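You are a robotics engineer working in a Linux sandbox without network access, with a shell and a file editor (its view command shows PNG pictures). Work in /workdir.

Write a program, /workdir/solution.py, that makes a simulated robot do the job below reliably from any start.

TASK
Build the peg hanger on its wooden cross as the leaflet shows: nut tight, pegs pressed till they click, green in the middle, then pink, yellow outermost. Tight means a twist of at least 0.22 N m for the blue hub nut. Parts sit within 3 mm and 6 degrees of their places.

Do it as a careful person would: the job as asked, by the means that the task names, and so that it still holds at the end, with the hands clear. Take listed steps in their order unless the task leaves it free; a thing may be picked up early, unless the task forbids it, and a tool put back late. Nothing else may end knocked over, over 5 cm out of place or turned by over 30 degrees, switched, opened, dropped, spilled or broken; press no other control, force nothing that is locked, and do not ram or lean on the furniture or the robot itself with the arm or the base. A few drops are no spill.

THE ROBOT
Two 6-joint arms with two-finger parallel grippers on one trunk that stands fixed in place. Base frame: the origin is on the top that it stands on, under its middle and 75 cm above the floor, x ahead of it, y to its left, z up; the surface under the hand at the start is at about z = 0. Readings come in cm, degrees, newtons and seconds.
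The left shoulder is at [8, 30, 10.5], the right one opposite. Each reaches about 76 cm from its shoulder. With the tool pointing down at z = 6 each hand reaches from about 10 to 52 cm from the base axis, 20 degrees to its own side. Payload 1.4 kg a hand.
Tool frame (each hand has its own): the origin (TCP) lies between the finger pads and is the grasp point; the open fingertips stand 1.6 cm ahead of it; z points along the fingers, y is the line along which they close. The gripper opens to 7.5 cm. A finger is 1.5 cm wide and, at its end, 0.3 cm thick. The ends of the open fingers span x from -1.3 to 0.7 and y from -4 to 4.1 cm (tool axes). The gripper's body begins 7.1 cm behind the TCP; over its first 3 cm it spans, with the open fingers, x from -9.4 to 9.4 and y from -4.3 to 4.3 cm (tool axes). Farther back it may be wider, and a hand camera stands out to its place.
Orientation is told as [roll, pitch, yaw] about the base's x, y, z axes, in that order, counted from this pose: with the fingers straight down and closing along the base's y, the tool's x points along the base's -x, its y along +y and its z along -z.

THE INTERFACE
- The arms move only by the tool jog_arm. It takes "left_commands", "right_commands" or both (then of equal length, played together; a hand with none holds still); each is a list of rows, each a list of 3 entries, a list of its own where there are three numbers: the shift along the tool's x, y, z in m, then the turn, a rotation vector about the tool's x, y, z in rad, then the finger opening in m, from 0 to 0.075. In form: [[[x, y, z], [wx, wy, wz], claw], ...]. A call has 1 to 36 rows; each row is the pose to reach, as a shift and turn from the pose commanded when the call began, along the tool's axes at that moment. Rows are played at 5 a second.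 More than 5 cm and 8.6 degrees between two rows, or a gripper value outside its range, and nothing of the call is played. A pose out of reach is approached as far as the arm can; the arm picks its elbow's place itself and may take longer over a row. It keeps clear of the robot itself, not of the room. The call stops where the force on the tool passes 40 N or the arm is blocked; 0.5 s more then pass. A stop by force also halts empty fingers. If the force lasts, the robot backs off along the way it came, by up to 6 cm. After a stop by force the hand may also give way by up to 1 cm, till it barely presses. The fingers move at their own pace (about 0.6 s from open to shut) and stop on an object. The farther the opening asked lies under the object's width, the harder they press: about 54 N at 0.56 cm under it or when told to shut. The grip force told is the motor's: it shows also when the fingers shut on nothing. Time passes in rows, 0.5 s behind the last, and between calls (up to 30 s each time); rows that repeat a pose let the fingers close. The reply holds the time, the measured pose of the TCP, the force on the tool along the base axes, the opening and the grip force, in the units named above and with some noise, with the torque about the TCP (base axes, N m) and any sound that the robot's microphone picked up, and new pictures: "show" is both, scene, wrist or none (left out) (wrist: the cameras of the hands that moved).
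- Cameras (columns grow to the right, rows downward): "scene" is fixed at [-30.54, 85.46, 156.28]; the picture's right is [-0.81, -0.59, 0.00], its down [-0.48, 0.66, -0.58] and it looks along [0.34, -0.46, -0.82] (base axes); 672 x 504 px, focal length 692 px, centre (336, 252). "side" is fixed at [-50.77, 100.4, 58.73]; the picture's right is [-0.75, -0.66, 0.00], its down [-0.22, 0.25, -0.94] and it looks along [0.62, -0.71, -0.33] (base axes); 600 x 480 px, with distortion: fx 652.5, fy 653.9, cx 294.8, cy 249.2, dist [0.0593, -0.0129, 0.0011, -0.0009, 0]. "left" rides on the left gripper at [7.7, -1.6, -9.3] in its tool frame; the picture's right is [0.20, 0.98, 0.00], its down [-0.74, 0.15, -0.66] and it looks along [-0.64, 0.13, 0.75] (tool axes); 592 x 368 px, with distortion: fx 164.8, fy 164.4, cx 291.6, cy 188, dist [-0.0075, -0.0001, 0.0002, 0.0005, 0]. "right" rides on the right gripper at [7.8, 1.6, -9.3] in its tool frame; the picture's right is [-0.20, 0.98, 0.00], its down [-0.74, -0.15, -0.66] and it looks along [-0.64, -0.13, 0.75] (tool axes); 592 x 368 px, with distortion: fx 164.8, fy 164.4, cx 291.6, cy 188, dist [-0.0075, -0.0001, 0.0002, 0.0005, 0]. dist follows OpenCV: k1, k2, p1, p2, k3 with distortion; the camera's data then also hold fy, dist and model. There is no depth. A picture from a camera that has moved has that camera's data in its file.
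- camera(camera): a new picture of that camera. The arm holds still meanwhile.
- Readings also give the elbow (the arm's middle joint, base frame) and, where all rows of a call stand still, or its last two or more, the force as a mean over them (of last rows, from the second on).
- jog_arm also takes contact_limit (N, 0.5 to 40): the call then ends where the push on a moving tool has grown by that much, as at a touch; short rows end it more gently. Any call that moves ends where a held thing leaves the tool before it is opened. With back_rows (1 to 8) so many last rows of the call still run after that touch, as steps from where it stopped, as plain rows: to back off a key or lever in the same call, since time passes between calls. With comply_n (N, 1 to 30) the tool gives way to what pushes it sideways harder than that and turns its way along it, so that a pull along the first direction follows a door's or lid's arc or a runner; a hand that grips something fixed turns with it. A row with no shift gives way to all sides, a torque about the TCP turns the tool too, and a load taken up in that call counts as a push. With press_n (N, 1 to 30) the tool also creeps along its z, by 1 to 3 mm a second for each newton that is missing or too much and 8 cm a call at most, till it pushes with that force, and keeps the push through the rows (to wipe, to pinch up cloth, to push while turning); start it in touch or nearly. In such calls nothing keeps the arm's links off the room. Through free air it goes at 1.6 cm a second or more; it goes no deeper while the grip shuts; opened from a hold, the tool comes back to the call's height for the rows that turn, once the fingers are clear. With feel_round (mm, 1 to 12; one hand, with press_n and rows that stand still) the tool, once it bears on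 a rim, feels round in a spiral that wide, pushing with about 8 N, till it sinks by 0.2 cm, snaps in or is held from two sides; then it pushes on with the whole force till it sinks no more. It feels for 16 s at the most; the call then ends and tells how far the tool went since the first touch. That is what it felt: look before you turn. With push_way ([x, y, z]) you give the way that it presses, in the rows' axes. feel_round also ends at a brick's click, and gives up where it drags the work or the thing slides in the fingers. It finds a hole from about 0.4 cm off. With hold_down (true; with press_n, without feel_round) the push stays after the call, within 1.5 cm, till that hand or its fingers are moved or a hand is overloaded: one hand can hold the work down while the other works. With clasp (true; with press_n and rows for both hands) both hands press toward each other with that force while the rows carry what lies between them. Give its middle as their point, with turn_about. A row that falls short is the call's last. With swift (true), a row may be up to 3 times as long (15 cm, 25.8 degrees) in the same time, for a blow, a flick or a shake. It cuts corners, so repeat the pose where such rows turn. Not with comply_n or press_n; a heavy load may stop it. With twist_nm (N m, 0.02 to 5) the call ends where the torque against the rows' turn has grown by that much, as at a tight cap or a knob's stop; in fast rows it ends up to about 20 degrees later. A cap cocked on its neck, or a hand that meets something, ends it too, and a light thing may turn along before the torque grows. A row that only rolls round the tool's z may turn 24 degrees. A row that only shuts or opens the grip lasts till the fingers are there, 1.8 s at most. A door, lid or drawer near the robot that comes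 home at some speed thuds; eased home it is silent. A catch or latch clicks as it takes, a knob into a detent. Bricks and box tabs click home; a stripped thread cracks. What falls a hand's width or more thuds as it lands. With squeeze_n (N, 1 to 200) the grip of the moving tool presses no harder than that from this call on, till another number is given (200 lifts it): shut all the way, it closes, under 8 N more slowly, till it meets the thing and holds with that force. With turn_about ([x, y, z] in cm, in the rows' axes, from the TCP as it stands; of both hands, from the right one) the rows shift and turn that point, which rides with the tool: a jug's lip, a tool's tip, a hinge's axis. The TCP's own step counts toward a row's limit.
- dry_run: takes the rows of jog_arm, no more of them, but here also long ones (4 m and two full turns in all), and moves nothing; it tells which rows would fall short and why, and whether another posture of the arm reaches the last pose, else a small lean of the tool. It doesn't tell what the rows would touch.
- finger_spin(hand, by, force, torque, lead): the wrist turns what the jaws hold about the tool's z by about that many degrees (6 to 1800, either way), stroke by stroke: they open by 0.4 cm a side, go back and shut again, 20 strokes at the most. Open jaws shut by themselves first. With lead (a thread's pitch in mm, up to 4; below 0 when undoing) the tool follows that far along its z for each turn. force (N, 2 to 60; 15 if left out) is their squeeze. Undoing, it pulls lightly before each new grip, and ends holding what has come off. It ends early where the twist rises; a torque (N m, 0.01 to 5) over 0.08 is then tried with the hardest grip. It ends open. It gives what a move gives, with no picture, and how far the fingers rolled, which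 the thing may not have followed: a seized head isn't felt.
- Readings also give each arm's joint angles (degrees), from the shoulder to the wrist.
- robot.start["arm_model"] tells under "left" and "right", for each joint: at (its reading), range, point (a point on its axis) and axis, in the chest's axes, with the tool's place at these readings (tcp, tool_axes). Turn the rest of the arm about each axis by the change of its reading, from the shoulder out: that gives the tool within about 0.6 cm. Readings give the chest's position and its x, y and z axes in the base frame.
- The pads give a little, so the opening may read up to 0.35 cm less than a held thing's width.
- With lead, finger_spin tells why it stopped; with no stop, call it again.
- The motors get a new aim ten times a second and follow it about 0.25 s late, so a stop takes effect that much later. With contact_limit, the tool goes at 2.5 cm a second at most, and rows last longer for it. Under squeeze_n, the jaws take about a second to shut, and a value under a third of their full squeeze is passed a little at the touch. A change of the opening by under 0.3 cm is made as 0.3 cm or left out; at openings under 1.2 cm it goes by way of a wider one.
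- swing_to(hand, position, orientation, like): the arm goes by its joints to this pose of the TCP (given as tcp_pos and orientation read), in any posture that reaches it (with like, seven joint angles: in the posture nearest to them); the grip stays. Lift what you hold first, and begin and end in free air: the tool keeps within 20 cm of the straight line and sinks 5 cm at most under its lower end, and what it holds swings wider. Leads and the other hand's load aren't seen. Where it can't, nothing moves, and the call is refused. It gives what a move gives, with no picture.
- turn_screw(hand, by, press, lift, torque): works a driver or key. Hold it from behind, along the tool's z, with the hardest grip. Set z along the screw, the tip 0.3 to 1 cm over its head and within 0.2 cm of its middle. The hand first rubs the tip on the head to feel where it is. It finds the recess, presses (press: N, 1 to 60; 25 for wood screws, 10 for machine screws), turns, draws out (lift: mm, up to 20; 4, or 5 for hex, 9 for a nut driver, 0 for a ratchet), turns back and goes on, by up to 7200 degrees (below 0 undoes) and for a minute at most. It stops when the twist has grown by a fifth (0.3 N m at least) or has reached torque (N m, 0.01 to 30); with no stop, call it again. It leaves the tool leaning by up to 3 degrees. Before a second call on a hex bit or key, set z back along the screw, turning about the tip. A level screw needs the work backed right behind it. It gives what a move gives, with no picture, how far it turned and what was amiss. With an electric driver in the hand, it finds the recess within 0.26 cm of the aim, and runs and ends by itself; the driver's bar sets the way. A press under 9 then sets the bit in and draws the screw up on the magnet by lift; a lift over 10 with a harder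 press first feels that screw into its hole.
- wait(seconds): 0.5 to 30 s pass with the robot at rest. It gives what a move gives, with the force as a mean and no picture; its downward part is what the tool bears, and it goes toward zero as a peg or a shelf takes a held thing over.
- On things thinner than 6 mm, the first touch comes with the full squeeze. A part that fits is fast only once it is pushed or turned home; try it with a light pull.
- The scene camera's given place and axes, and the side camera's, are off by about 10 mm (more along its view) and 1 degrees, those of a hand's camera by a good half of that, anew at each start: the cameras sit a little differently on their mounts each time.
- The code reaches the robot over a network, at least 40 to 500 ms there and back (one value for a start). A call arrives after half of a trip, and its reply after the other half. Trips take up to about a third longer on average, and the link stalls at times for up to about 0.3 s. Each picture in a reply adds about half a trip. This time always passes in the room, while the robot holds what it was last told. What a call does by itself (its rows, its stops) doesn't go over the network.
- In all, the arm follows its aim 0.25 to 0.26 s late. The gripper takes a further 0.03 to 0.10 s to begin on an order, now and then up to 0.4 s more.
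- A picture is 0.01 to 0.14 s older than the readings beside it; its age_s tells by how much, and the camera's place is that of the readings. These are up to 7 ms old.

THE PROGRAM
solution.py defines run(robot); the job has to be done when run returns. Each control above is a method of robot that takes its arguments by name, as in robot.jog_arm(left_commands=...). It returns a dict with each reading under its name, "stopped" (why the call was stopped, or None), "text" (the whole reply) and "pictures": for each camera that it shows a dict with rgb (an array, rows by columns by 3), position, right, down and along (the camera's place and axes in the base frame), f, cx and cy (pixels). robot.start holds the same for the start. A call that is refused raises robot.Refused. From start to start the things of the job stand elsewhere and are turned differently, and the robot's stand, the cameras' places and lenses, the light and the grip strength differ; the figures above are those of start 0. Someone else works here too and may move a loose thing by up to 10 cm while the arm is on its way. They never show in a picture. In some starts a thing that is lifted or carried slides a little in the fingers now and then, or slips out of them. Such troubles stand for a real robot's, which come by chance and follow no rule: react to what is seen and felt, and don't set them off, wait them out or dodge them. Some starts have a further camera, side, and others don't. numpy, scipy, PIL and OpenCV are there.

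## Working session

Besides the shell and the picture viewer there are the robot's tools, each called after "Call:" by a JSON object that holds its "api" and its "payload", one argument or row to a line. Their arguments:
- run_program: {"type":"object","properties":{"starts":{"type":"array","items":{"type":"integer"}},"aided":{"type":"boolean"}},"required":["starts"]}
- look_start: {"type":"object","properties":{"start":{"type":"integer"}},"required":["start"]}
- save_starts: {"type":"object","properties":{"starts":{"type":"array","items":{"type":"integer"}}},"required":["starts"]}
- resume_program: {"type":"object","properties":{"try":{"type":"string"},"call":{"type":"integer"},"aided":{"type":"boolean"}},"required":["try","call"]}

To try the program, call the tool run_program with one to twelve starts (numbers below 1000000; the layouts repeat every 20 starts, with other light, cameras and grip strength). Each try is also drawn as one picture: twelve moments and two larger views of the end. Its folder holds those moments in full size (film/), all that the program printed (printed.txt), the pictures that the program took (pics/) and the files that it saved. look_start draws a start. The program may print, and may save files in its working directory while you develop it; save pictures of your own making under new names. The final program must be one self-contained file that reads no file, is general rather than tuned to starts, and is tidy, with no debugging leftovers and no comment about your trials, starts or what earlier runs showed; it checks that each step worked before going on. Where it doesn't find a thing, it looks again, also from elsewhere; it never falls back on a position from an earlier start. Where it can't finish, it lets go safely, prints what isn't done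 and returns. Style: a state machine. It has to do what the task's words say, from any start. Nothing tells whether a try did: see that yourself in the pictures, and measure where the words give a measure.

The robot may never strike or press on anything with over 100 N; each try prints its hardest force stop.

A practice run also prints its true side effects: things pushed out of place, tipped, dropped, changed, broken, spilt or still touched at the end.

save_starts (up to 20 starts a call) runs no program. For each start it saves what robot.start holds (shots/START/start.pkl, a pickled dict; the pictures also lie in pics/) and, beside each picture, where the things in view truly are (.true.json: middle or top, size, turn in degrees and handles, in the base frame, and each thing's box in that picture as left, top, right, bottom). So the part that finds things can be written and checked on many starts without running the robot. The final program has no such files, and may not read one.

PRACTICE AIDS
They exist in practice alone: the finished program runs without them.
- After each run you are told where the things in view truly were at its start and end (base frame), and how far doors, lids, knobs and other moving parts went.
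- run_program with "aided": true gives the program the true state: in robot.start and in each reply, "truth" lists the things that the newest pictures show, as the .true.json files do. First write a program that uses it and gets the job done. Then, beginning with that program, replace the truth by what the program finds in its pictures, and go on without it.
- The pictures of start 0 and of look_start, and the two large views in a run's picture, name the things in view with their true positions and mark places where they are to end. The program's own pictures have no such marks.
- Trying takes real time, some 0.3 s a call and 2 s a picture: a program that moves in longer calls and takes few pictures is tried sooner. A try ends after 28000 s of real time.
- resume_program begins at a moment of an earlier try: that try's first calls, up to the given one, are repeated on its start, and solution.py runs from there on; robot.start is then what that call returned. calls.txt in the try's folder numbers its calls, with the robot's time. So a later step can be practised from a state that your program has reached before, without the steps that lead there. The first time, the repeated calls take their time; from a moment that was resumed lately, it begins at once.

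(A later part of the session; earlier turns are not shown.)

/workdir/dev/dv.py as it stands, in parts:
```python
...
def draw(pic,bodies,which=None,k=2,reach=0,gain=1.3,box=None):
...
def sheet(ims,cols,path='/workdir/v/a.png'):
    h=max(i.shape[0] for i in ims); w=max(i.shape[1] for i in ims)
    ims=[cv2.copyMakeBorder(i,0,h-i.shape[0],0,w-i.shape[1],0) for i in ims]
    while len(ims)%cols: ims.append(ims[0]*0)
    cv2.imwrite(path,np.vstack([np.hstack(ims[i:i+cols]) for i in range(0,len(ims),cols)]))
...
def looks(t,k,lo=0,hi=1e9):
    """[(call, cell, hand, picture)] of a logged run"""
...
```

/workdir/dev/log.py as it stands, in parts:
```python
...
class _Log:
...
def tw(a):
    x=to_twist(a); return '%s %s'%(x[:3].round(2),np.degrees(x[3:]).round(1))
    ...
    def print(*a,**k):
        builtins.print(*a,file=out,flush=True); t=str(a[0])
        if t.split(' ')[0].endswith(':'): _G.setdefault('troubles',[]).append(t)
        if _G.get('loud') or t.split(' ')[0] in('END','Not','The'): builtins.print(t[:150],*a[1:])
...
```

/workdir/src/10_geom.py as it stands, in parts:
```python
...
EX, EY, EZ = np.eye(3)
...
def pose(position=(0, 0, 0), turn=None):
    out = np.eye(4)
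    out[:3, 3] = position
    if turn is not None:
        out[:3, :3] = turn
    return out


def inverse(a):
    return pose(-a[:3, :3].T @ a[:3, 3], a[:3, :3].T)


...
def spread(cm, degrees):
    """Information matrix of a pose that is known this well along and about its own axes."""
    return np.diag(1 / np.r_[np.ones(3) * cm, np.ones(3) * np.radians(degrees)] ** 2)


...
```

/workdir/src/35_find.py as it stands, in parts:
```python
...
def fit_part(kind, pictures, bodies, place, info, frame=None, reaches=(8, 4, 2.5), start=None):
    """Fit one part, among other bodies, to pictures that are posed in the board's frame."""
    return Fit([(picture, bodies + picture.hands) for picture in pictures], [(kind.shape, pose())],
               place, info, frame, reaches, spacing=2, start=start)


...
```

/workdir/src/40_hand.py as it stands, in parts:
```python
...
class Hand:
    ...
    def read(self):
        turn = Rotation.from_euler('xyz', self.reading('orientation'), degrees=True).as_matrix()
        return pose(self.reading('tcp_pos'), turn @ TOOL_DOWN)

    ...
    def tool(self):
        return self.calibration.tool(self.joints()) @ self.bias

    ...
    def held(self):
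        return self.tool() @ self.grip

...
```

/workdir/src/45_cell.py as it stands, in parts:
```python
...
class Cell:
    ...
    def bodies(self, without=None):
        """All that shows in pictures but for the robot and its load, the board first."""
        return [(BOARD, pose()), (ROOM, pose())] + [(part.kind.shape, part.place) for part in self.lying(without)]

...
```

```bash
cd /workdir; cat src/60_build.py
```

```text
# ---------------------------------------------------------------------------
# The state machine
# ---------------------------------------------------------------------------
State = enum.Enum('State', 'LOCATE SURVEY CHOOSE FETCH CARRY ALIGN PRESS SET_DOWN SCREW TIGHTEN RECOVER FINISH')

MAX_SETBACKS, MAX_STEPS = 30, 500
TIGHT, TWIST = 0.22, 0.42  # what the nut needs, and the reading that includes the joints' friction (N m)
NUT_HOME = HUB_TOP + BAR_TOP
# How far a part that has been measured may have moved by itself, loose or on the hanger.
LOOSE = spread(0.2, 2)
PLAY = {HUB_KIND: spread((0.08, 0.08, 0.01), 0.03), NUT_KIND: spread((0.08, 0.08, 0.1), 0.03),
        ARM_KIND: spread((0.08, 0.08, 0.03), (0.3, 0.2, 1.5)),
        **{kind: spread(0.15, 2) for kind in PEG_KINDS.values()}}
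# Spots on the table, and once more those where the kit is laid out.
TABLE_SPOTS = np.array([(x, y, 1.5) for x in range(-18, 19, 6) for y in range(-42, 48, 5)]
                       + [(x, y, 1.5) for x in range(-15, 16, 5) for y in range(15, 46, 5)]
                       + [(x, y, 4.5) for x in range(-8, 9, 4) for y in range(-32, -17, 3)])
# Offsets along and across a seat at which a part that didn't go on is tried again.
PECKS = [(0, 0), (0, 0), (0, 0.17), (0, -0.17), (0.17, 0), (-0.17, 0)]


class Builder:
    def __init__(self, robot):
        self.cell = Cell(robot)
        self.nut = next(seat for seat in self.cell.seats if seat.kind is NUT_KIND)
        self.located, self.plan, self.surveyed, self.setbacks = False, None, None, 0
        self.turned, self.twist = 0, 0

    def run(self):
        state = State.LOCATE
        for _ in range(MAX_STEPS):
            if state is State.FINISH or self.setbacks > MAX_SETBACKS:
                break
            try:
                state = getattr(self, state.name.lower())()
            except Trouble as trouble:
                print(f'{state.name}: {trouble}')
                self.setbacks += 1
                state = State.RECOVER
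        self.finish()

    # --- finding things ----------------------------------------------------
    def locate(self):
        """Find the board, and calibrate both arms and their cameras on it."""
        cell = self.cell
        shots = cell.robot.start['pictures'] if not self.setbacks else cell.call(
            'jog_arm', show='both', **{f'{hand.side}_commands': [[[0] * 3, [0] * 3, OPEN / 100]] for hand in cell.hands})['pictures']
        guesses = board_guesses([Picture(shots[camera]) for camera in ('left', 'right', 'scene')])
        for hand in cell.hands:
            hand.calibration = Calibration(inverse(guesses[self.setbacks // 2 % len(guesses)]) @ hand.shoulder, hand.joints())
        for hand in cell.hands:
            hand.find_mount()
        for hand, side in zip(cell.hands, (1, -1)):
            hand.opening = PEG_THICKNESS
            for roll in (0, 40, -40):
                hand.view(np.array([0, 9.0 * side, 8]), 8, roll, room=4)
                if hand.find_mount() and hand.look(lost=True).located:
                    break
            else:
                raise Trouble(f'the {hand.side} hand does not see the board')
            hand.opening = OPEN
            if side > 0:
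                hand.view(np.array([-4.0, 22, 2]), 16)
                hand.look()
        self.located = True
        return State.SURVEY

    def survey(self):
        """Look the table over: measure the known parts anew and seek those that are missing."""
        cell, pictures, taken = self.cell, [], []
        kinds = dict.fromkeys(seat.kind for seat in cell.seats)
        for _ in range(4):
            if any(cell.missing(kind) for kind in kinds):
                pictures = pictures[-8:] + cell.look_around(TABLE_SPOTS, 5 if taken else 8, taken)
            else:
                spots = [apply(part.place, part.kind.core[::4]) for part in cell.parts[1:] if part not in cell.loose()]
                pictures += cell.look_around(np.vstack(spots or [TABLE_SPOTS]), 4, taken)
            if len(pictures) < 2:
                continue
            for part in cell.lying():
                self.confirm(part, pictures)
            for kind in kinds:
                if cell.missing(kind):
                    cell.parts += [Part(kind, place) for place in find_parts(kind, cell.missing(kind), pictures, cell.bodies())]
            if not any(cell.missing(kind) for kind in kinds):
                break
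        self.surveyed = self.progress()
        return State.CHOOSE

    def confirm(self, part, pictures):
        """Measure a known part; forget it if it is gone, and free its seat if it is off that."""
        cell = self.cell
        seat = next((seat for seat in cell.seats if seat.part is part), None)
        fit = cell.measure(part, pictures, LOOSE if part in cell.loose() else PLAY[part.kind], (12, 6, 3, 2))
        under_nut = seat is not None and seat.kind is ARM_KIND and self.nut.part is not None
        if part is cell.hub or under_nut or fit.count < 30:
            return
        if fit.support < (0.5 if seat is None or seat.kind is ARM_KIND else 0.25):
            cell.forget(part)
        elif seat is not None and seat.kind is ARM_KIND and not sits(part.place, seat):
            cell.forget(part)

    def progress(self):
        return sum(seat.part is not None for seat in self.cell.seats), self.twist >= TWIST

    def choose(self):
        """Go on with the leaflet's next step; all is looked over before the nut, after it and at the end."""
        cell = self.cell
        if self.nut.part is None:
            self.turned, self.twist = 0, 0
        elif self.twist < TWIST:
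            return State.SCREW
        seat = next((seat for seat in cell.seats if seat.part is None), None)
        if (seat is None or seat.kind in (NUT_KIND, PEG_KINDS[GREEN])) and self.surveyed != self.progress():
            return State.SURVEY
        if seat is None:
            return State.FINISH
        if not cell.loose(seat.kind):
            self.setbacks += 8
            raise Trouble(f'no {seat.kind.name} is to be seen')
        self.plan = next_plan(cell, seat)
        return State.FETCH

    # --- moving a part -----------------------------------------------------
    def fetch(self):
        """Hover over the part, make sure of its place, take it and lift it."""
        cell, plan = self.cell, self.plan
        hand, part = plan.hand, plan.part
        take, put = part.place @ plan.grasp, plan.end @ plan.grasp
        rise = headroom(part, take) + 2
        cell.watch(hand, [take, hand.raised(take, rise), hand.raised(put, 4), put], plan.end[:3, 3])
        hand.opening = plan.opening
        hand.travel(hand.raised(take, rise), [hand])
        picture, known = hand.look(), part.place
        fit = best_likeness(part.kind, [picture], cell.bodies(part), known, trust=0.25)
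        if fit.support < 0.55 or fit.hits < 25:
            cell.forget(part)
            raise Trouble(f'the {part.kind.name} is no longer where it was')
        part.place = nearest_alike(part.kind, fit.place, known)
        if max(np.divide(gap(part.place, known), (0.6, 8))) > 1:
            self.setbacks += 0.5
            return State.CHOOSE
        for other in cell.loose():
            if other is not part and gap(other.place, known)[0] < 14:
                self.confirm(other, [picture])
                if other not in cell.parts:
                    raise Trouble(f'a {other.kind.name} nearby has moved')
        take = part.place @ plan.grasp
        hand.glide(hand.raised(take, 1.6))
        hand.glide(take, 0.6, [hand])
        if not cell.measure(part, [hand.look()], spread(0.12, 1.2)).good:
            raise Trouble(f'the {part.kind.name} is not between the fingers')
        take = part.place @ plan.grasp
        for _ in range(2):
            if gap(hand.tool(), take)[0] > 0.17:
                hand.glide(take)
        if gap(hand.tool(), take)[0] > 0.5:
            raise Trouble(f'the fingers do not get down to the {part.kind.name}')
        slide = to_twist(inverse(hand.tool()) @ take)
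        hand.fingers(SHUT)
        if not hand.holds(plan.width):
            raise Trouble(f'the fingers did not shut squarely on the {part.kind.name}')
        hand.part, hand.grip = part, from_twist(slide * (1, 0, 1, 0, 1, 0)) @ inverse(plan.grasp)
        hand.glide(hand.raised(take, 1.6), 0.6)
        hand.glide(hand.raised(take, 3.5))
        return State.CARRY

    def carry(self):
        """Bring the part over its seat, and see whether it can be set on as it sits in the fingers."""
        cell, plan = self.cell, self.plan
        hand = plan.hand
        if plan.seat is None:
            return State.SET_DOWN
        hand.travel(hand.raised(plan.end @ inverse(hand.grip), plan.seat.kind.entry + 3), cell.hands)
        self.sight()
        self.plan = direct(cell, [hand], plan.part, plan.seat) or detour(cell, [hand], plan.part, plan.seat)
        if self.plan is None:
            self.plan = plan
            raise Trouble(f'the {plan.part.kind.name} can be neither set on nor laid down')
        self.plan.width = plan.width
        return State.ALIGN if self.plan.seat else State.SET_DOWN

    def sight(self):
        """Measure the held part and what it goes on; returns the part's pose in its seat's frame."""
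        cell, plan = self.cell, self.plan
        if not plan.hand.holds(plan.width):
            raise Trouble(f'the {plan.part.kind.name} has slipped')
        pictures, parent = cell.look(), plan.seat.parent.part
        cell.gauge(plan.hand, pictures)
        cell.measure(parent, pictures, PLAY[parent.kind])
        plan.end = nearest_alike(plan.part.kind, plan.seat.place(), plan.end)
        return inverse(plan.end) @ plan.hand.held()

    def above(self, height):
        """The tool's pose that holds the part this high over its seat."""
        plan = self.plan
        peck = PECKS[plan.seat.failures % len(PECKS)]
        return plan.end @ pose((*peck, height)) @ inverse(plan.hand.grip)

    def align(self):
        """Come down to just above the pin, bolt or stud, till the part is seen to be in line with it."""
        cell, plan = self.cell, self.plan
        hand, low = plan.hand, plan.seat.kind.entry + 0.5
        if gap(hand.tool(), self.above(low))[1] > 30:
            hand.travel(hand.raised(self.above(0), low + 2.5))
        for height in (low + 1.2, low + 0.6):
            hand.glide(hand.raised(self.above(0), height), 0.8)
        for _ in range(4):
            hand.glide(self.above(low), 0.4, cell.hands)
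            self.sight()
            shift, turn = hand.held()[:2, 3] - (self.above(0) @ hand.grip)[:2, 3], gap(hand.tool(), self.above(0))[1]
            if np.linalg.norm(shift) < 0.12 and turn < 1.5:
                return State.PRESS
            if turn > 4:
                return State.CARRY
        return State.PRESS

    def press(self):
        """Lower the part onto its seat; press it home if it has gone on, else lift it for another try."""
        cell, plan = self.cell, self.plan
        hand, seat, kind, clicks = plan.hand, plan.seat, plan.seat.kind, cell.clicks
        snaps = kind in PEG_KINDS.values()

        def clicked():
            if snaps and cell.clicks > clicks:
                seat.part = plan.part
            return seat.part is not None

        hand.glide(self.above(-0.2), 0.3)
        hand.push(hand.held()[:3, 3], [min(kind.force, 9)])
        if not clicked():
            x, y, z = self.sight()[:3, 3]
            if snaps and (z < 0.5 or np.hypot(x, y) < 0.1):
                hand.push(hand.held()[:3, 3], [15, 20, 25, 30], clicked)
            elif not snaps and sits(hand.held(), seat):
                seat.part = plan.part
        if not clicked():
            seat.failures += 1
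            self.setbacks += 0.3
            hand.glide(hand.raised(self.above(0), kind.entry + 1.5), 0.6)
            return State.CARRY
        if kind is ARM_KIND:
            hand.glide(turned(hand.tool(), plan.end[:3, 3], EZ, -2))
        self.let_go(hand, seat.place() if kind is NUT_KIND else plan.end)
        self.confirm(plan.part, cell.look())
        return State.CHOOSE if seat.part else State.SURVEY

    def let_go(self, hand, place):
        """Open the fingers a little, leaving the part at `place`, and rise clear of it."""
        part, tool = hand.part, hand.tool()
        part.place = place
        hand.fingers(min(hand.reading('width') + 1.1, OPEN))
        hand.part = None
        hand.glide(hand.raised(tool, 1.5), 0.8)
        hand.glide(hand.raised(tool, max(headroom(part, tool) + 1.5, 3)), show=self.cell.hands)

    def set_down(self):
        """Lay the held part on the mat; one that is let go leaning is sought again."""
        cell, plan = self.cell, self.plan
        hand, part = plan.hand, plan.part
        put = plan.end @ inverse(hand.grip)
        cell.watch(hand, [hand.raised(put, 4), put], plan.end[:3, 3])
        hand.travel(hand.raised(put, 3.5), cell.hands)
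        for height in (1.2, -0.1):
            if not hand.holds(plan.width):
                raise Trouble(f'the {part.kind.name} has slipped')
            cell.gauge(hand, cell.look())
            hand.glide(hand.raised(plan.end @ inverse(hand.grip), height), 0.4, cell.hands if height > 0 else ())
        self.let_go(hand, plan.end)
        self.setbacks += 0.3
        if plan.end[2, 2] > 0.99 and cell.measure(part, cell.look(), LOOSE).good:
            return State.CHOOSE
        cell.forget(part)
        return State.SURVEY

    # --- the nut -----------------------------------------------------------
    def stroke(self):
        """The hand and the tool poses of the longest clockwise stroke about the hub's bolt."""
        axis = pose((*self.cell.hub.place[:2, 3], self.nut.part.place[2, 3]))
        yaws, strokes = axis @ np.array([pose(turn=rot(EZ, -yaw)) for yaw in range(0, 720, 7)]), []
        for hand, tilt in itertools.product(self.cell.hands, (0, -8, -15, -22)):
            tools = yaws @ pinch((0, 0, 1.45), 0, tilt, SHALLOW)
            joints = hand.joints_at(tools)
            runs, _ = ndimage.label((leeway(joints) > 3) & (np.abs(np.diff(joints[:, 5], prepend=0)) < 20))
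            run = runs == np.bincount(runs, runs > 0).argmax()
            length = run.sum() * runs.any()
            strokes.append((length + tilt / 6 + 8 * (hand is self.plan.hand), hand, tools[run]))
        return max(strokes, key=lambda stroke: stroke[0])[1:]

    def grip_nut(self, hand, tools, squeeze):
        """Take the nut by its body, in the first of the poses of a stroke."""
        cell, nut = self.cell, self.nut.part
        hand.opening = NUT_WIDTH + 1.3
        turn = ((heading(tools[0][:3, 1]) - heading(hand.tool()[:3, 1])) + 20) % 360 - 20
        back = np.array([turned(shifted(tools[0], 0.5 * EZ), nut.place[:3, 3], EZ, -a)
                         for a in np.linspace(turn, 0, 2 + int(turn / 18))])
        if max(np.divide(gap(hand.tool(), back[0]), (1.2, 4))) < 1 and leeway(hand.joints_at(back)).min() > 0:
            hand.play(hand.joints_at(np.concatenate([back[1:], back[-1:]])), swift=True)
        else:
            cell.watch(hand, [*tools[::4], tools[-1], tools[0]], nut.place[:3, 3])
            hand.travel(hand.raised(tools[0], 3.5))
        hand.glide(tools[0], 0.8, cell.hands)
        pictures, height = cell.look(), nut.place[2, 3]
        cell.measure(cell.hub, pictures, PLAY[HUB_KIND])
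        if not cell.measure(nut, pictures, PLAY[NUT_KIND]).good:
            raise Trouble('the nut is not seen on the bolt')
        tools = shifted(tools, (0, 0, nut.place[2, 3] - height))
        if gap(hand.tool(), tools[0])[0] > 0.25:
            hand.glide(tools[0])
        hand.fingers(SHUT, squeeze)
        if not hand.holds(NUT_WIDTH):
            raise Trouble('the fingers did not shut squarely on the nut')
        return tools

    def screw(self):
        """One stroke of the nut with a light grip, which ends where the twist rises."""
        nut = self.nut.part
        hand, tools = self.stroke()
        tools = self.grip_nut(hand, tools, 14)
        lead = PITCH * 7 / 360 * np.arange(len(tools))
        engaged = nut.place[2, 3] < BOLT_TOP - NUT_KIND.entry - 0.15
        down = lead if engaged else lead + np.minimum(np.arange(len(tools)) / 6, 0.7)
        met = hand.play(hand.joints_at(np.array([shifted(t, -d * EZ) for t, d in zip(tools, down)])[1:]), twist_nm=0.12)
        turn = ((heading(tools[0][:3, 1]) - heading(hand.tool()[:3, 1])) + 20) % 360 - 20
        if not engaged:
            hand.glide(turned(shifted(tools[0], -PITCH * turn / 360 * EZ), nut.place[:3, 3], EZ, -turn))
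        hand.fingers(NUT_WIDTH + 1.3)
        self.turned += turn
        nut.place = shifted(nut.place, -PITCH * turn / 360 * EZ)
        if nut.place[2, 3] < NUT_HOME + 0.2 and (met or self.turned > 2400):
            return State.TIGHTEN
        if met or self.turned > 3600:
            self.setbacks += 1
        return State.SCREW

    def tighten(self):
        """Turn the nut on in small steps with a hard grip till the twist is there."""
        nut = self.nut.part
        hand, tools = self.stroke()
        tools = self.grip_nut(hand, tools[len(tools) // 4:], 200)

        def turn(degrees):
            tool = hand.tool()
            hand.jog([to_twist(inverse(tool) @ turned(tool, nut.place[:3, 3], EZ, degrees))] * 2)
            lever = (hand.tool()[:3, 3] - nut.place[:3, 3]) / 100
            return hand.reading('torque')[2] + np.cross(lever, hand.reading('contact_force'))[2]

        twist, before = 0, 0
        for _ in range(min(len(tools) * 2, 30)):
            twist, before = turn(-2 if twist > 0.15 else -3.5), twist
            if min(twist, before + 0.25) >= TWIST:
                self.twist = twist
                break
        for _ in range(8):
            if twist > 0.06:
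                twist = turn(1.5)
        if self.twist:
            self.centre_hanger(hand, turn)
        tool = hand.tool()
        hand.fingers(NUT_WIDTH + 1.3)
        if not self.twist:
            self.setbacks += 1
            return State.TIGHTEN
        hand.glide(hand.raised(tool, 3.5))
        return State.CHOOSE

    def centre_hanger(self, hand, turn):
        """The hub has play in the cross: turn the hanger back till its arms lie along the fins."""
        cell = self.cell
        arms = [seat for seat in cell.seats if seat.kind is ARM_KIND]
        for _ in range(3):
            pictures = cell.look()
            seen = [seat for seat in arms if cell.measure(seat.part, pictures, PLAY[ARM_KIND], (14, 7, 3, 2)).good]
            askew = np.mean([heading((inverse(seat.local) @ seat.part.place)[:3, 0]) for seat in seen] or 0)
            if askew > -0.7 or turn(min(-askew, 1.3)) < -0.12:
                break

    # --- setbacks and the end ----------------------------------------------
    def recover(self):
        """Get clear of the work; go on with a part that is still held, else look the table over."""
        cell, plan = self.cell, self.plan
        if not self.located:
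            return State.LOCATE
        for hand in cell.hands:
            if hand.part and any(seat.part is hand.part for seat in cell.seats):
                self.let_go(hand, plan.end)
            elif hand.part and hand.holds(plan.width):
                hand.glide(hand.raised(hand.tool(), 2.5), 0.8)
                self.plan = detour(cell, [hand], hand.part, next(s for s in cell.seats if s.part is None)) or plan
                self.plan.width = plan.width
                return State.CARRY
            elif hand.part and hand.reading('width') > 0.5:
                plan.width = hand.reading('width')
                return State.RECOVER
            elif hand.part:
                cell.forget(hand.part)
        for hand in cell.hands:
            if hand.reading('width') > 0.5 and hand.opening == SHUT:
                hand.fingers(min(hand.reading('width') + 1.1, OPEN))
            if hand.clearance(hand.joints()[None], cell.obstacles(), hand.reading('width'))[0] < 1.5:
                hand.glide(hand.raised(hand.tool(), 4), 0.8)
        return State.SURVEY

    def finish(self):
        """Put down what is held, draw both hands back and tell what is not done."""
        cell = self.cell
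        for _ in range(3 * self.located):
            try:
                if any(hand.part for hand in cell.hands) and self.recover() is State.CARRY:
                    self.set_down()
                for hand in cell.hands:
                    if hand.part is None:
                        hand.rest()
                break
            except Trouble as trouble:
                print(f'FINISH: {trouble}')
        undone = [f'a {seat.kind.name} is not on' for seat in cell.seats if seat.part is None]
        undone += [f'a {seat.kind.name} is off its place' for seat in cell.seats
                   if seat.part is not None and seat is not self.nut and not sits(seat.part.place, seat)]
        undone += ['the nut is not tight'] if self.twist < TWIST else []
        print('Not done: ' + '; '.join(undone) if undone else 'The hanger is built.')


def run(robot):
    Builder(robot).run()
```

```bash
cd /workdir; cat dev/build.py dev/log.py dev/mock.py dev/dv.py dev/f1.py dev/lg.py dev/ed.py
```

```text
"""build.py [final | EXP...]: src (+ log + experiment) -> solution.py"""
import sys,glob
s='\n\n\n'.join(open(f).read().rstrip() for f in sorted(glob.glob('/workdir/src/*.py')))+'\n'
if sys.argv[1:]!=['final']:
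    s+=open('/workdir/dev/log.py').read()+''.join(open(a).read() for a in sys.argv[1:])
open('/workdir/solution.py','w').write(s); compile(s,'solution.py','exec'); print(len(s.split('\n')),'lines')


# ===== development only =====
import pickle as _pk, time as _time, os as _os
np.set_printoptions(precision=2,suppress=True,linewidth=170)
_K={k.name:k for k in [HUB_KIND,ARM_KIND,NUT_KIND,*PEG_KINDS.values()]}
_G={'log':None,'builder':None}
def _dump(cell):
    ix=lambda p:None if p is None or p not in cell.parts else cell.parts.index(p)
    return dict(parts=[(p.kind.name,p.place) for p in cell.parts],seats=[(ix(s.part),s.failures) for s in cell.seats],
      hands=[{**{k:v for k,v in vars(h).items() if k not in('cell','shot','side_views','overviews')},'part':ix(h.part),'calibration':None if h.calibration is None else dict(vars(h.calibration))} for h in cell.hands])
def _restore(st,readings):
    cell=Cell.__new__(Cell); cell.readings=readings; cell.clicks=0
    cell.parts=[Part(_K[n],p) for n,p in st['parts']]; cell.hub=cell.parts[0]; cell.seats=leaflet(Seat(HUB_KIND,None,pose(),cell.hub)); cell.hands=[]
    for s,(i,f) in zip(cell.seats,st['seats']): s.part=None if i is None else cell.parts[i]; s.failures=f
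    for d in st['hands']:
        h=Hand.__new__(Hand); vars(h).update(d); h.cell=cell; h.shot=None; cell.hands.append(h)
        h.part=None if d['part'] is None else cell.parts[d['part']]
        if d['calibration'] is not None:
            h.calibration=Calibration.__new__(Calibration); vars(h.calibration).update(d['calibration'])
    return cell
class _Log:
    def __init__(s,robot):
        s._r=robot; s.start=robot.start; s.Refused=robot.Refused; s.n=0; s.fresh=robot.start.get('truth') or []; s.t=0
        s._f=open('log.pkl','wb'); _pk.dump(('start',{},robot.start),s._f)
        s.hub=None; s.find()
    def find(s):
        for x in s.fresh:
            if s.hub is None and x['name'] in('blue hanger hub','peg hanger board'): s.hub=np.array([*x['centre'][:2],0])
    def note(s,kind,data):
        _pk.dump((kind,data,None),s._f); s._f.flush()
    def __getattr__(s,name):
        f=getattr(s._r,name)
        def call(**kw):
            r=f(**kw); s.n+=1; s.t=r.get('time',s.t)
            if r.get('truth'): s.fresh=r['truth']; s.find()
            _pk.dump((name,kw,r),s._f); s._f.flush()
            if r.get('heard') or r.get('stopped') or 'out of reach' in r['text']: print('    !',s.n,r.get('heard'),r.get('stopped'),'OUT OF REACH' if 'out of reach' in r['text'] else '')
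            return r
        return call
def tw(a):
    x=to_twist(a); return '%s %s'%(x[:3].round(2),np.degrees(x[3:]).round(1))
def truth_of(kind,place):
    L=_G['log']; c=apply(place,{'white arm':(4.75,0,1),'blue nut':(0,0,1.5),'hub':(0,0,5.9)}.get(kind.name,(0,0,3.1)))
    est='%s y%.1f t%.1f'%(c,heading(place[:,0]),angle(place[:3,2],EZ))
    T=[x for x in L.fresh if 'size' in x and all(w in x['name'] for w in kind.name.split()) and (kind is not HUB_KIND or 'nut' not in x['name'])]
    if not T or L.hub is None: return est
    x=min(T,key=lambda x:np.linalg.norm(x['centre']-L.hub-c))
    return est+' | off %s y%s t%s'%(c-(x['centre']-L.hub),x['yaw'],x['tilt'])
def _wrap(cls,name,after,before=None):
    f=getattr(cls,name)
    def g(*a,**k):
        if before: before(*a,**k)
        r=f(*a,**k); after(r,*a,**k); return r
    setattr(cls,name,g)
def _hooks():
    def state(name):
        def before(b):
            L=_G['log']; L.note('state',(L.n,name,_dump(b.cell))); p=b.plan
            print('%s n=%d t=%.0f cpu=%.0f'%(name.upper(),L.n,L.t,_time.process_time()),'' if name not in('fetch','set_down','align') else '%s %s cost %.1f %s grasp %s lean %.0f/%.0f open %.1f end %s'%(p.hand.side,p.part.kind.name,p.cost,'seat' if p.seat else 'DETOUR',p.grasp[:3,3],angle((p.part.place@p.grasp)[:3,2],-EZ),angle((p.end@p.grasp)[:3,2],-EZ),p.opening,p.end[:3,3]),flush=True)
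        def after(r,b):
            if name in('survey','finish'):
                for p in b.cell.parts:
                    s=[s for s in b.cell.seats if s.part is p]
                    if name=='survey' and not s and b.surveyed[0]>0 and 'peg' in p.kind.name and p.place[1,3]<-17 and p.place[2,2]>.99: continue
                    print('     ',p.kind.name,truth_of(p.kind,p.place),'seat '+tw(inverse(s[0].place())@nearest_alike(p.kind,p.place,s[0].place())) if s else '')
        _wrap(Builder,name,after,before)
    for s in State: state(s.name.lower())
    def look(p,h,lost=False):
        L=_G['log']; L.note('look',(L.n,h.side,p.pose,p.balance,p.located,_dump(h.cell)))
        if not p.located or gap(h.bias,pose())[0]>0.25: print('    look',L.n,h.side,'located',p.located,tw(h.bias))
    _wrap(Hand,'look',look)
    def measure(f,cell,part,pics,*a):
        if not f.good or _G.get('verbose') and len(pics)<3: print('    measure',_G['log'].n,part.kind.name,'sup %.2f/%d'%(f.support,f.count),truth_of(part.kind,f.place))
    _wrap(Cell,'measure',measure)
    _wrap(Builder,'sight',lambda r,b:print('    sight',_G['log'].n,tw(r),truth_of(b.plan.part.kind,b.plan.hand.held()),'F',b.plan.hand.reading('contact_force')))
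    def gauge(r,cell,h,pics):
        if max(np.divide(gap(h.grip,_G['grip']),(0.25,2.5)))>1: print('    grip changed',tw(h.grip@inverse(_G['grip'])))
    _wrap(Cell,'gauge',gauge,lambda cell,h,pics:_G.update(grip=h.grip))
    _wrap(Hand,'fingers',lambda r,h,o,s=200:o==0 and print('    shut',_G['log'].n,h.reading('width'),h.reading('gripper_force')))
    def jog(r,h,tws,show=(),**k):
        import inspect
        names=[f.function for f in inspect.stack(0)[:6]]
        if 'push' in names: print('    push',_G['log'].n,'F',h.reading('contact_force'))
        if 'turn' in names or 'twist_nm' in k: print('    turn',_G['log'].n,'yaw %.1f'%heading(h.tool()[:3,1]),'M',h.reading('torque'),'F',h.reading('contact_force'),[(x['centre'][2],x['yaw']) for x in _G['log'].fresh if 'hub' in x['name']])
    _wrap(Hand,'jog',jog)
def run(robot):
    import builtins,sys
    global print
    out=open('trace.txt','w')
    def print(*a,**k):
        builtins.print(*a,file=out,flush=True); t=str(a[0])
        if t.split(' ')[0].endswith(':'): _G.setdefault('troubles',[]).append(t)
        if _G.get('loud') or t.split(' ')[0] in('END','Not','The'): builtins.print(t[:150],*a[1:])
    _G['log']=_Log(robot); _hooks()
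    b=_G['builder']=Builder(_G['log'])
    if 'experiment' in globals(): experiment(b)
    else: b.run()
    import resource; print('END t=%.0f calls=%d cpu=%.0f rss=%d setbacks=%.1f'%(_G['log'].t,_G['log'].n,_time.process_time(),resource.getrusage(0).ru_maxrss/1024,b.setbacks),{t:_G['troubles'].count(t) for t in _G.get('troubles',[])})
"""kinematic stand-in for the robot: mock.py START (runs solution.py in /tmp/mock)"""
import sys,os,pickle,json,time
exec(compile(open('/workdir/solution.py').read(),'/workdir/solution.py','exec'))
HUBS={0:(35,4),1:(30,9),2:(30,4),3:(35,9),4:(30,-1),5:(35,9),6:(30,-6),7:(35,-1),8:(35,4),9:(30,14),10:(35,4),11:(35,4),12:(35,14),13:(35,14),14:(30,4),15:(30,-6),16:(35,4),17:(35,4),18:(30,-1),19:(35,4)}
OFF={ARM_KIND:(4.75,0,1),NUT_KIND:(0,0,1.5),HUB_KIND:(0,0,5.9)}
class Mock:
    class Refused(Exception): pass
    def __init__(s,k):
        s.start=pickle.load(open(f'/workdir/shots/{k}/start.pkl','rb')); s.hub=pose((*HUBS[k],0)); s.t=0
        seen={}
        for c in ['scene','left','right']:
            for x in json.load(open(f'/workdir/shots/{k}/pics/000_{c}.true.json'))['things']:
                if 'size' in x: seen[(x['name'],tuple(x['centre']))]=x
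        s.parts=[Part(HUB_KIND,pose())]
        for x in seen.values():
            c=np.array(x['centre'])-s.hub[:3,3]; n=x['name']
            if 'arm' in n: s.parts.append(Part(ARM_KIND,pose(c,rot(EZ,x['yaw'])@rot(EX,90*(x['tilt']>60)))@pose((-4.75,0,-1))))
            elif 'nut' in n: s.parts.append(Part(NUT_KIND,pose(c-(0,0,1.5))))
        for (x,y),c in zip(itertools.product((-7.5,-.5,6.5),(-31,-25,-19)),(PINK,YELLOW)*3+(PINK,GREEN,YELLOW)): s.parts.append(Part(PEG_KINDS[c],pose((x,y,1.4),rot(EZ,-90))))
        s.T={};s.w={};s.mount={};s.held={};s.sh={};s.tq=0;s.heard=None
        for c in('left','right'):
            s.T[c]=pose(s.start[c+'_tcp_pos'],Rotation.from_euler('xyz',s.start[c+'_orientation'],degrees=True).as_matrix()@TOOL_DOWN); s.w[c]=7.5
            s.mount[c]=inverse(s.T[c])@Picture(s.start['pictures'][c]).told; s.held[c]=None; s.sh[c]=pose((6,30 if c=='left' else -30,10.5))
        s.cmd=dict(s.T)
        for c in('left','right'): s.start['pictures'][c]=s.pic(c)
        s.start['truth']=s.truth()
    def truth(s):
        return [dict(name='blue hanger hub' if p.kind is HUB_KIND else 'blue hub nut' if p.kind is NUT_KIND else p.kind.name,size=0,centre=apply(s.hub@p.place,OFF.get(p.kind,(0,0,3.1))).round(2),yaw=round(heading(p.place[:,0])),tilt=round(angle(p.place[:3,2],EZ))) for p in s.parts]
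    def pic(s,c):
        d=dict(s.start['pictures'][c]); d['dist']=None; p=Picture(d); p.pose=inverse(s.hub)@s.T[c]@s.mount[c]
        B=[(BOARD,pose()),(ROOM,pose())]+[(q.kind.shape,q.place) for q in s.parts]+[(gripper_shape(s.w[h]),inverse(s.hub)@s.T[h]) for h in s.T]
        px=np.stack(np.meshgrid(np.arange(592.),np.arange(368.)),-1).reshape(-1,2)
        col=p.render(B,px)[1]
        m=np.vstack([COLOUR_MEAN,[0.15,-0.2,4.45]]); rgb=np.exp(np.c_[m[:,0],0*m[:,0],m[:,1]]); rgb=rgb/rgb.mean(1,keepdims=True)*np.exp(m[:,2:])-6
        d['rgb']=cv2.GaussianBlur(rgb[col].reshape(368,592,3),None,0.7).clip(0,255).astype(np.uint8); return d
    def reply(s,show=(),text='',stopped=None):
        r={k:v for k,v in s.start.items() if k not in('pictures','arm_model','truth')}; r.update(time=round(s.t,1),text=text,stopped=stopped,pictures={c:s.pic(c) for c in show},truth=s.truth(),heard=s.heard); s.heard=None
        for c in s.T:
            r[c+'_tcp_pos']=s.T[c][:3,3].round(2).tolist(); r[c+'_orientation']=Rotation.from_matrix(s.T[c][:3,:3]@TOOL_DOWN).as_euler('xyz',degrees=True).round(1).tolist(); r[c+'_width']=s.w[c]; r[c+'_gripper_force']=54*(s.held[c] is not None); r[c+'_torque']=[0,0,s.tq]
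        return r
    def jog_arm(s,show='none',**kw):
        moved=[]; text=''; stopped=None
        for c in s.T:
            rows=kw.get(c+'_commands')
            if not rows: continue
            moved.append(c); T0=last=s.cmd[c]; assert len(rows)<=36; n=len(rows)
            for d,w,o in rows:
                T=T0@from_twist(np.r_[np.array(d)*100,w]); g=gap(last,T); last=T
                if g[0]>5*(1+2*kw.get('swift',0)) or g[1]>8.6*(1+2*kw.get('swift',0)): raise s.Refused(str(g))
                if leeway(joints_for(inverse(s.sh[c])@T))<-1: text='out of reach'; print('OUT OF REACH',joints_for(inverse(s.sh[c])@T)); break
                s.cmd[c]=T; tool=inverse(s.hub)@T; H=s.held[c]
                if H is not None:
                    q,grip,width=H; P=tool@grip; r=np.hypot(*P[:2,3])
                    if q.kind is NUT_KIND and r<1.5 and P[2,3]<10.5 and q.place[2,3]<10.55:
                        a=wrap(heading(P[:,0])-heading(q.place[:,0])); z=q.place[2,3]+a/360*.2; q.place=pose((0,0,z),rot(EZ,heading(P[:,0]))); s.T[c]=s.hub@q.place@inverse(grip)
                        s.tq=max(0,(9.4-z)*1800*0.015) if a<0 else 0 if a>0 else s.tq
                        if 'twist_nm' in kw and s.tq>kw['twist_nm']: stopped='the torque grew'; s.cmd[c]=s.T[c]; break
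                    else:
                        floor=None if r>13 or P[2,3]<6 or q.place[2,3]<8 else 8.3 if q.kind is ARM_KIND else 10.5 if q.kind is NUT_KIND else 11.5 if r<1.5 else 9.4
                        if floor and P[2,3]<floor-0.01 and (q.kind is not NUT_KIND or r<1.5):
                            if 'peg' in q.kind.name and floor-P[2,3]>0.8 and not hasattr(q,'snap'): q.snap=1; s.heard='snap'
                            q.place=shifted(q.place,(floor-q.place[2,3])*EZ) if floor-P[2,3]>0.25 else shifted(P,(floor-P[2,3])*EZ); s.T[c]=s.hub@q.place@inverse(grip)
                        else: q.place=P; s.T[c]=T
                    if o*100>width:
                        s.held[c]=None; s.T[c]=T
                        if q.place[2,3]<5: q.place=pose((*q.place[:2,3],0.8),rot(EZ,heading(q.place[:,0])))
                else:
                    s.T[c]=T
                    if o==0 and s.w[c]>0:
                        for q in s.parts[1:]:
                            if Obstacles(q.kind.hull).distance(apply(inverse(q.place)@tool,[(0,0,1.)]))[0]<0.2:
                                y=np.abs(q.place[:3,:3].T@tool[:3,1]); s.held[c]=(q,inverse(tool)@q.place,1.2 if q.kind is ARM_KIND else 3.35 if q.kind is NUT_KIND else 1.25)
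                s.w[c]=s.held[c][2] if s.held[c] else o*100
        s.t+=0.6+0.2*n
        return s.reply(moved if show=='wrist' else (),text,stopped)
if __name__=='__main__':
    os.makedirs('/tmp/mock/'+sys.argv[1],exist_ok=True); os.chdir('/tmp/mock/'+sys.argv[1]); t=time.time(); m=Mock(int(sys.argv[1])); _G['loud']=1; run(m); print('robot s',m.t,'real',time.time()-t)
import glob,sys,pickle,json
sys.path.insert(0,'/workdir/dev'); sys.path.insert(0,'/workdir')
for _f in sorted(glob.glob('/workdir/src/*.py')):
    exec(compile(open(_f).read(),_f,'exec'))
import lg
np.set_printoptions(precision=2,suppress=True,linewidth=170)
def draw(pic,bodies,which=None,k=2,reach=0,gain=1.3,box=None):
    im=cv2.resize((pic.rgb[...,::-1]*gain).clip(0,255).astype(np.uint8),None,fx=k,fy=k,interpolation=cv2.INTER_CUBIC)
    for i in (range(len(bodies)) if which is None else which):
        ids,px,n,a,b=pic.outline(bodies,i,2)
        for p in px: cv2.circle(im,tuple(int(round(((v+.5)*k-.5)*8)) for v in p),5,(0,0,255),-1,cv2.LINE_AA,3)
        if reach:
            ids,px,n,w=pic.match(bodies,i,reach)
            for p in px[w>0]: cv2.circle(im,tuple(int(round(((v+.5)*k-.5)*8)) for v in p),6,(0,255,0),-1,cv2.LINE_AA,3)
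    if box: im=im[int(box[1]*k):int(box[3]*k),int(box[0]*k):int(box[2]*k)]
    return np.ascontiguousarray(im[::-1,::-1]) if pic.size[1]==368 else im
def sheet(ims,cols,path='/workdir/v/a.png'):
    h=max(i.shape[0] for i in ims); w=max(i.shape[1] for i in ims)
    ims=[cv2.copyMakeBorder(i,0,h-i.shape[0],0,w-i.shape[1],0) for i in ims]
    while len(ims)%cols: ims.append(ims[0]*0)
    cv2.imwrite(path,np.vstack([np.hstack(ims[i:i+cols]) for i in range(0,len(ims),cols)]))
def tool_read(rd,side):
    return pose(rd[side+'_tcp_pos'],Rotation.from_euler('xyz',rd[side+'_orientation'],degrees=True).as_matrix()@TOOL_DOWN)
exec(open('/workdir/dev/log.py').read())
HUBS={0:(35,4),1:(30,9),2:(30,4),3:(35,9),4:(30,-1),5:(35,9),6:(30,-6),7:(35,-1),8:(35,4),9:(30,14),10:(35,4),11:(35,4),12:(35,14),13:(35,14),14:(30,4),15:(30,-6),16:(35,4),17:(35,4),18:(30,-1),19:(35,4)}
def rundir(t,k): return glob.glob('/workdir/runs/%03d_start%d'%(t,k))[0]
def looks(t,k,lo=0,hi=1e9):
    """[(call, cell, hand, picture)] of a logged run"""
    out=[]; raw={}; rd=None; truth=None
    for name,kw,r in lg.stream(rundir(t,k)):
        if r is not None:
            if 'left_tcp_pos' in r: rd=r
            raw.update(r.get('pictures') or {}); truth=r.get('truth') or truth
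        elif name=='look' and lo<=kw[0]<=hi:
            n,side,P,bal,located,st=kw; cell=_restore(st,{a:b for a,b in rd.items() if a!='pictures'}); cell.truth=truth
            h=cell.hands[side=='right']; p=Picture(raw[side],bal); p.pose=P; p.located=located; p.hands=h.bodies()+cell.other(h).bodies(); p.raw=raw[side]
            out.append((n,cell,h,p))
    return out
def states(t,k):
    """[(call, name, cell)] at the begin of each state"""
    out=[]; rd=None
    for name,kw,r in lg.stream(rundir(t,k)):
        if r is not None:
            if 'left_tcp_pos' in r: rd={a:b for a,b in r.items() if a!='pictures'}
        elif name=='state': out.append((kw[0],kw[1],_restore(kw[2],rd)))
    return out
def allbodies(cell): return cell.bodies()+[b for h in cell.hands for b in h.bodies()+h.load(h.tool())]
def true_parts(k):
    """true start poses (tilt axis unknown) as (kind, place, tilt)"""
    seen={}
    for f in glob.glob(f'/workdir/shots/{k%20}/pics/000_*.true.json'):
        for x in json.load(open(f))['things']:
            if 'size' in x: seen[(x['name'],tuple(np.round(x['centre'])))]=x
    out=[]
    for x in seen.values():
        c=np.array(x['centre'])-(*HUBS[k%20],0); n=x['name']
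        if 'arm' in n: out.append((ARM_KIND,pose(c,rot(EZ,x['yaw'])@rot(EX,90*(x['tilt']>60)))@pose((-4.75,0,-1)),x['tilt']))
        elif 'nut' in n: out.append((NUT_KIND,pose(c-(0,0,1.5)),x['tilt']))
    for (x,y),c in zip(itertools.product((-7.5,-.5,6.5),(-31,-25,-19)),(PINK,YELLOW)*3+(PINK,GREEN,YELLOW)): out.append((PEG_KINDS[c],pose((x,y,1.4),rot(EZ,-90)),0))
    return out
def crop(pic,bodies,which,points,k=5,reach=3,pad=12,gain=1.2):
    px=pic.pixels(points); lo=np.maximum(px.min(0)-pad,0); hi=np.minimum(px.max(0)+pad,pic.size)
    if (hi-lo).min()<10: return np.zeros((10,10,3),np.uint8)
    return draw(pic,bodies,which,k,reach,gain,(*lo,*hi))
"""offline finder test: f1.py TRY LO HI STARTS..."""
exec(open('/workdir/dev/dv.py').read())
import time
t,lo,hi=map(int,sys.argv[1:4])
for k in map(int,sys.argv[4:]):
    L=looks(t,k,lo,hi); pics=[p for n,c,h,p in L if p.located]; T=true_parts(k); B=[(BOARD,pose()),(ROOM,pose()),(HUB,pose())]; t0=time.process_time(); out=[]
    for kind,n in ((ARM_KIND,4),(NUT_KIND,1),(PEG_KINDS[GREEN],1),(PEG_KINDS[PINK],4),(PEG_KINDS[YELLOW],4)):
        F=find_parts(kind,n,pics,B); B=B+[(kind.shape,f) for f in F]
        if len(F)<n: out.append('MISSING %d %s'%(n-len(F),kind.name))
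        c={ARM_KIND:(4.75,0,1),NUT_KIND:(0,0,1.5)}.get(kind,(0,0,3.1))
        for f in F:
            x=min([x for x in T if x[0] is kind],key=lambda x:np.linalg.norm(apply(x[1],c)-apply(f,c)))
            d=apply(f,c)-apply(x[1],c); dy=0 if kind is NUT_KIND else wrap(heading(nearest_alike(kind,f,x[1])[:,0])-heading(x[1][:,0])); dt=angle(f[:3,2],EZ)-x[2]
            if np.abs(d).max()>0.2 or abs(dy)>5 or abs(dt)>3: out.append('%s at %s off %s yaw %.0f tilt %.0f(%d)'%(kind.name,apply(x[1],c)[:2],d,dy,dt+x[2],x[2]))
    print(k,len(pics),'pics cpu %.0f'%(time.process_time()-t0),*out,sep='\n    ' if out else ' ')
import pickle,glob
def load(run):
    if isinstance(run,int): run=glob.glob('/workdir/runs/%03d_*'%run)[0]
    f=open(run+'/log.pkl','rb'); out=[]
    while True:
        try: out.append(pickle.load(f))
        except Exception: break
    return out
def shots(log,cams=('left','right')):
    """(call index, cam, picture, last readings)"""
    out=[]; rd=None; n=-1
    for name,kw,r in log:
        if r is None: continue
        n+=1
        if 'left_tcp_pos' in r: rd=r
        for c,p in (r.get('pictures') or {}).items():
            if c in cams: out.append((n,c,p,rd))
    return out
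def stream(run):
    f=open(run+'/log.pkl','rb')
    while True:
        try: yield pickle.load(f)
        except Exception: break
def sub(f,a,b,n=1):
    f='/workdir/'+f; s=open(f).read(); assert s.count(a)>=1,(f,a); open(f,'w').write(s.replace(a,b) if n==0 else s.replace(a,b,n))
def between(f,a,b,new):
    """replace from the start of a up to (not including) b; b=None: to the end"""
    f='/workdir/'+f; s=open(f).read(); i=s.index(a); j=len(s) if b is None else s.index(b,i+1); open(f,'w').write(s[:i]+new+s[j:])
```

```bash
cd /workdir; export OMP_NUM_THREADS=1; head -60 runs/010_start13/trace.txt | cut -c1-200
```

```text
LOCATE n=0 t=0 cpu=1 
SURVEY n=3 t=16 cpu=9 
      hub [-0.03 -0.01  5.91] y0.0 t0.0 | off [-0.03 -0.01  0.01] y-90.0 t0 
      white arm [-3.78 20.45  1.84] y-121.4 t0.4 | off [0.02 0.05 0.04] y-121.0 t0 
      white arm [-6.19 34.94  1.88] y83.5 t0.8 | off [0.01 0.04 0.08] y83.0 t0 
      white arm [ 7.26 40.21  1.49] y-54.4 t4.6 | off [-0.04  0.01  0.09] y-54.0 t5 
      white arm [ 0.16 38.9   2.04] y-101.3 t11.3 | off [-0.04  0.    0.24] y-101.0 t17 
      blue nut [-15.07  26.95   2.  ] y176.5 t9.9 | off [ 0.03 -0.05 -0.  ] y-170.0 t10 
      green peg [  6.49 -25.05   4.54] y91.4 t0.3 | off [-0.01 -0.05  0.04] y-90.0 t0 
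      pink peg [ -7.53 -19.02   4.52] y88.7 t0.3 | off [-0.03 -0.02  0.02] y-90.0 t0 
      pink peg [ -0.51 -25.03   4.52] y90.4 t0.1 | off [-0.01 -0.03  0.02] y-90.0 t0 
      pink peg [ -7.52 -31.02   4.5 ] y89.9 t0.3 | off [-0.02 -0.02 -0.  ] y-90.0 t0 
      pink peg [  6.46 -31.04   4.57] y-89.4 t0.5 | off [-0.04 -0.04  0.07] y-90.0 t0 
      yellow peg [ -7.52 -25.02   4.5 ] y89.7 t0.4 | off [-0.02 -0.02  0.  ] y-90.0 t0 
      yellow peg [ -0.51 -19.01   4.51] y-91.3 t0.2 | off [-0.01 -0.01  0.01] y-90.0 t0 
      yellow peg [ -0.51 -31.03   4.51] y-88.8 t0.0 | off [-0.01 -0.03  0.01] y-90.0 t0 
      yellow peg [  6.49 -19.03   4.54] y-91.6 t0.1 | off [-0.01 -0.03  0.04] y-90.0 t0 
CHOOSE n=11 t=49 cpu=51 
FETCH n=11 t=49 cpu=52 left white arm cost 0.7 seat grasp [3.35 0.   1.75] lean 1/0 open 3.4 end [ 2.37 -0.01  8.31]
    shut 18 1.09 58.5
CARRY n=20 t=100 cpu=54 
CARRY: the white arm is not seen in the fingers
RECOVER n=21 t=104 cpu=55 
CARRY n=22 t=108 cpu=56 
SET_DOWN n=22 t=108 cpu=56 left white arm cost 3.7 DETOUR grasp [3.4  0.   1.89] lean 2/0 open 3.3 end [-10.    -4.67   0.76]
CHOOSE n=29 t=132 cpu=58 
FETCH n=29 t=132 cpu=59 left white arm cost 0.7 seat grasp [3.35 0.   1.75] lean 1/0 open 3.4 end [ 2.37 -0.01  8.31]
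    shut 36 1.1 59.2
CARRY n=38 t=154 cpu=62 
CARRY: the white arm is not seen in the fingers
RECOVER n=39 t=160 cpu=64 
CARRY n=40 t=164 cpu=65 
SET_DOWN n=40 t=164 cpu=65 left white arm cost 3.7 DETOUR grasp [3.35 0.   2.03] lean 4/0 open 3.3 end [-10.    -4.67   0.76]
    grip changed [ 0.09 -0.   -0.27] [0.1 1.6 0.3]
CHOOSE n=47 t=185 cpu=68 
FETCH n=47 t=185 cpu=70 left white arm cost 0.8 seat grasp [3.35 0.   1.75] lean 2/0 open 3.4 end [ 2.37 -0.01  8.31]
    shut 52 1.09 59.3
CARRY n=54 t=206 cpu=72 
CARRY: the white arm is not seen in the fingers
RECOVER n=55 t=211 cpu=75 
CARRY n=56 t=216 cpu=75 
SET_DOWN n=56 t=216 cpu=75 left white arm cost 3.8 DETOUR grasp [3.35 0.   1.79] lean 1/0 open 3.3 end [-10.    -4.67   0.76]
CHOOSE n=63 t=236 cpu=78 
FETCH n=63 t=236 cpu=80 left white arm cost 0.8 seat grasp [3.35 0.   1.75] lean 2/0 open 3.4 end [ 2.37 -0.01  8.31]
    shut 68 1.1 59.5
CARRY n=70 t=257 cpu=83 
CARRY: the white arm is not seen in the fingers
RECOVER n=71 t=262 cpu=85 
CARRY n=72 t=267 cpu=85 
SET_DOWN n=72 t=267 cpu=85 left white arm cost 3.7 DETOUR grasp [3.47 0.   1.85] lean 1/0 open 3.3 end [-10.    -4.67   0.76]
CHOOSE n=79 t=288 cpu=89 
FETCH n=79 t=288 cpu=90 left white arm cost 0.7 seat grasp [3.35 0.   1.75] lean 1/0 open 3.4 end [ 2.37 -0.01  8.31]
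    shut 86 1.1 59.2
CARRY n=88 t=312 cpu=93 
CARRY: the white arm is not seen in the fingers
RECOVER n=89 t=317 cpu=95 
CARRY n=90 t=321 cpu=96 
SET_DOWN n=90 t=321 cpu=96 left white arm cost 3.8 DETOUR grasp [3.41 0.   1.8 ] lean 1/0 open 3.3 end [-10.    -4.67   0.76]
    grip changed [ 0.15 -0.   -0.12] [0.3 0.9 0.1]
CHOOSE n=97 t=342 cpu=99 
```

```bash
cd /workdir; export OMP_NUM_THREADS=1; cat > dev/t14.py <<'E'
exec(open('/workdir/dev/dv.py').read())
ims=[]
for k,n in ((13,21),(0,21)):
    L=looks(10,k,n-2,n+3)
    L=[x for x in L if x[1].hands[0].part or x[1].hands[1].part][:2]
    for n,cell,h,p in L:
        w=[x for x in cell.hands if x.part][0]
        B=[(w.part.kind.shape,w.held())]+cell.bodies()+p.hands
        f=fit_part(w.part.kind,[p],cell.bodies(),w.held(),spread((0.2,0.07,0.2),(1,3,1)),w.tool()@pose(0.8*EZ),(10,5,2.5))
        print(k,n,h.side,p.located,'support %.2f/%d'%(f.support,f.count),tw(inverse(w.held())@f.place),p.pose[:3,3])
        ims.append(draw(p,B,[0],1.5,3))
sheet(ims,2)
E
python dev/t14.py
```

```text
13 21 left True support 1.00/59 [-0.12  0.01  0.17] [-0.1  0.9  0.3] [-2.41 -1.51 23.11]
13 21 right True support 0.50/2 [-0.    0.   -0.02] [0.  0.2 0. ] [  2.38 -23.88  12.79]
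0 19 left True support 0.91/57 [-0.01 -0.    0.09] [0.  0.6 0.2] [-5.01 -1.69 22.04]
0 19 right True support 1.00/18 [ 0.03 -0.    0.  ] [-0.1 -1.7 -0. ] [-14.93 -10.    12.06]
```

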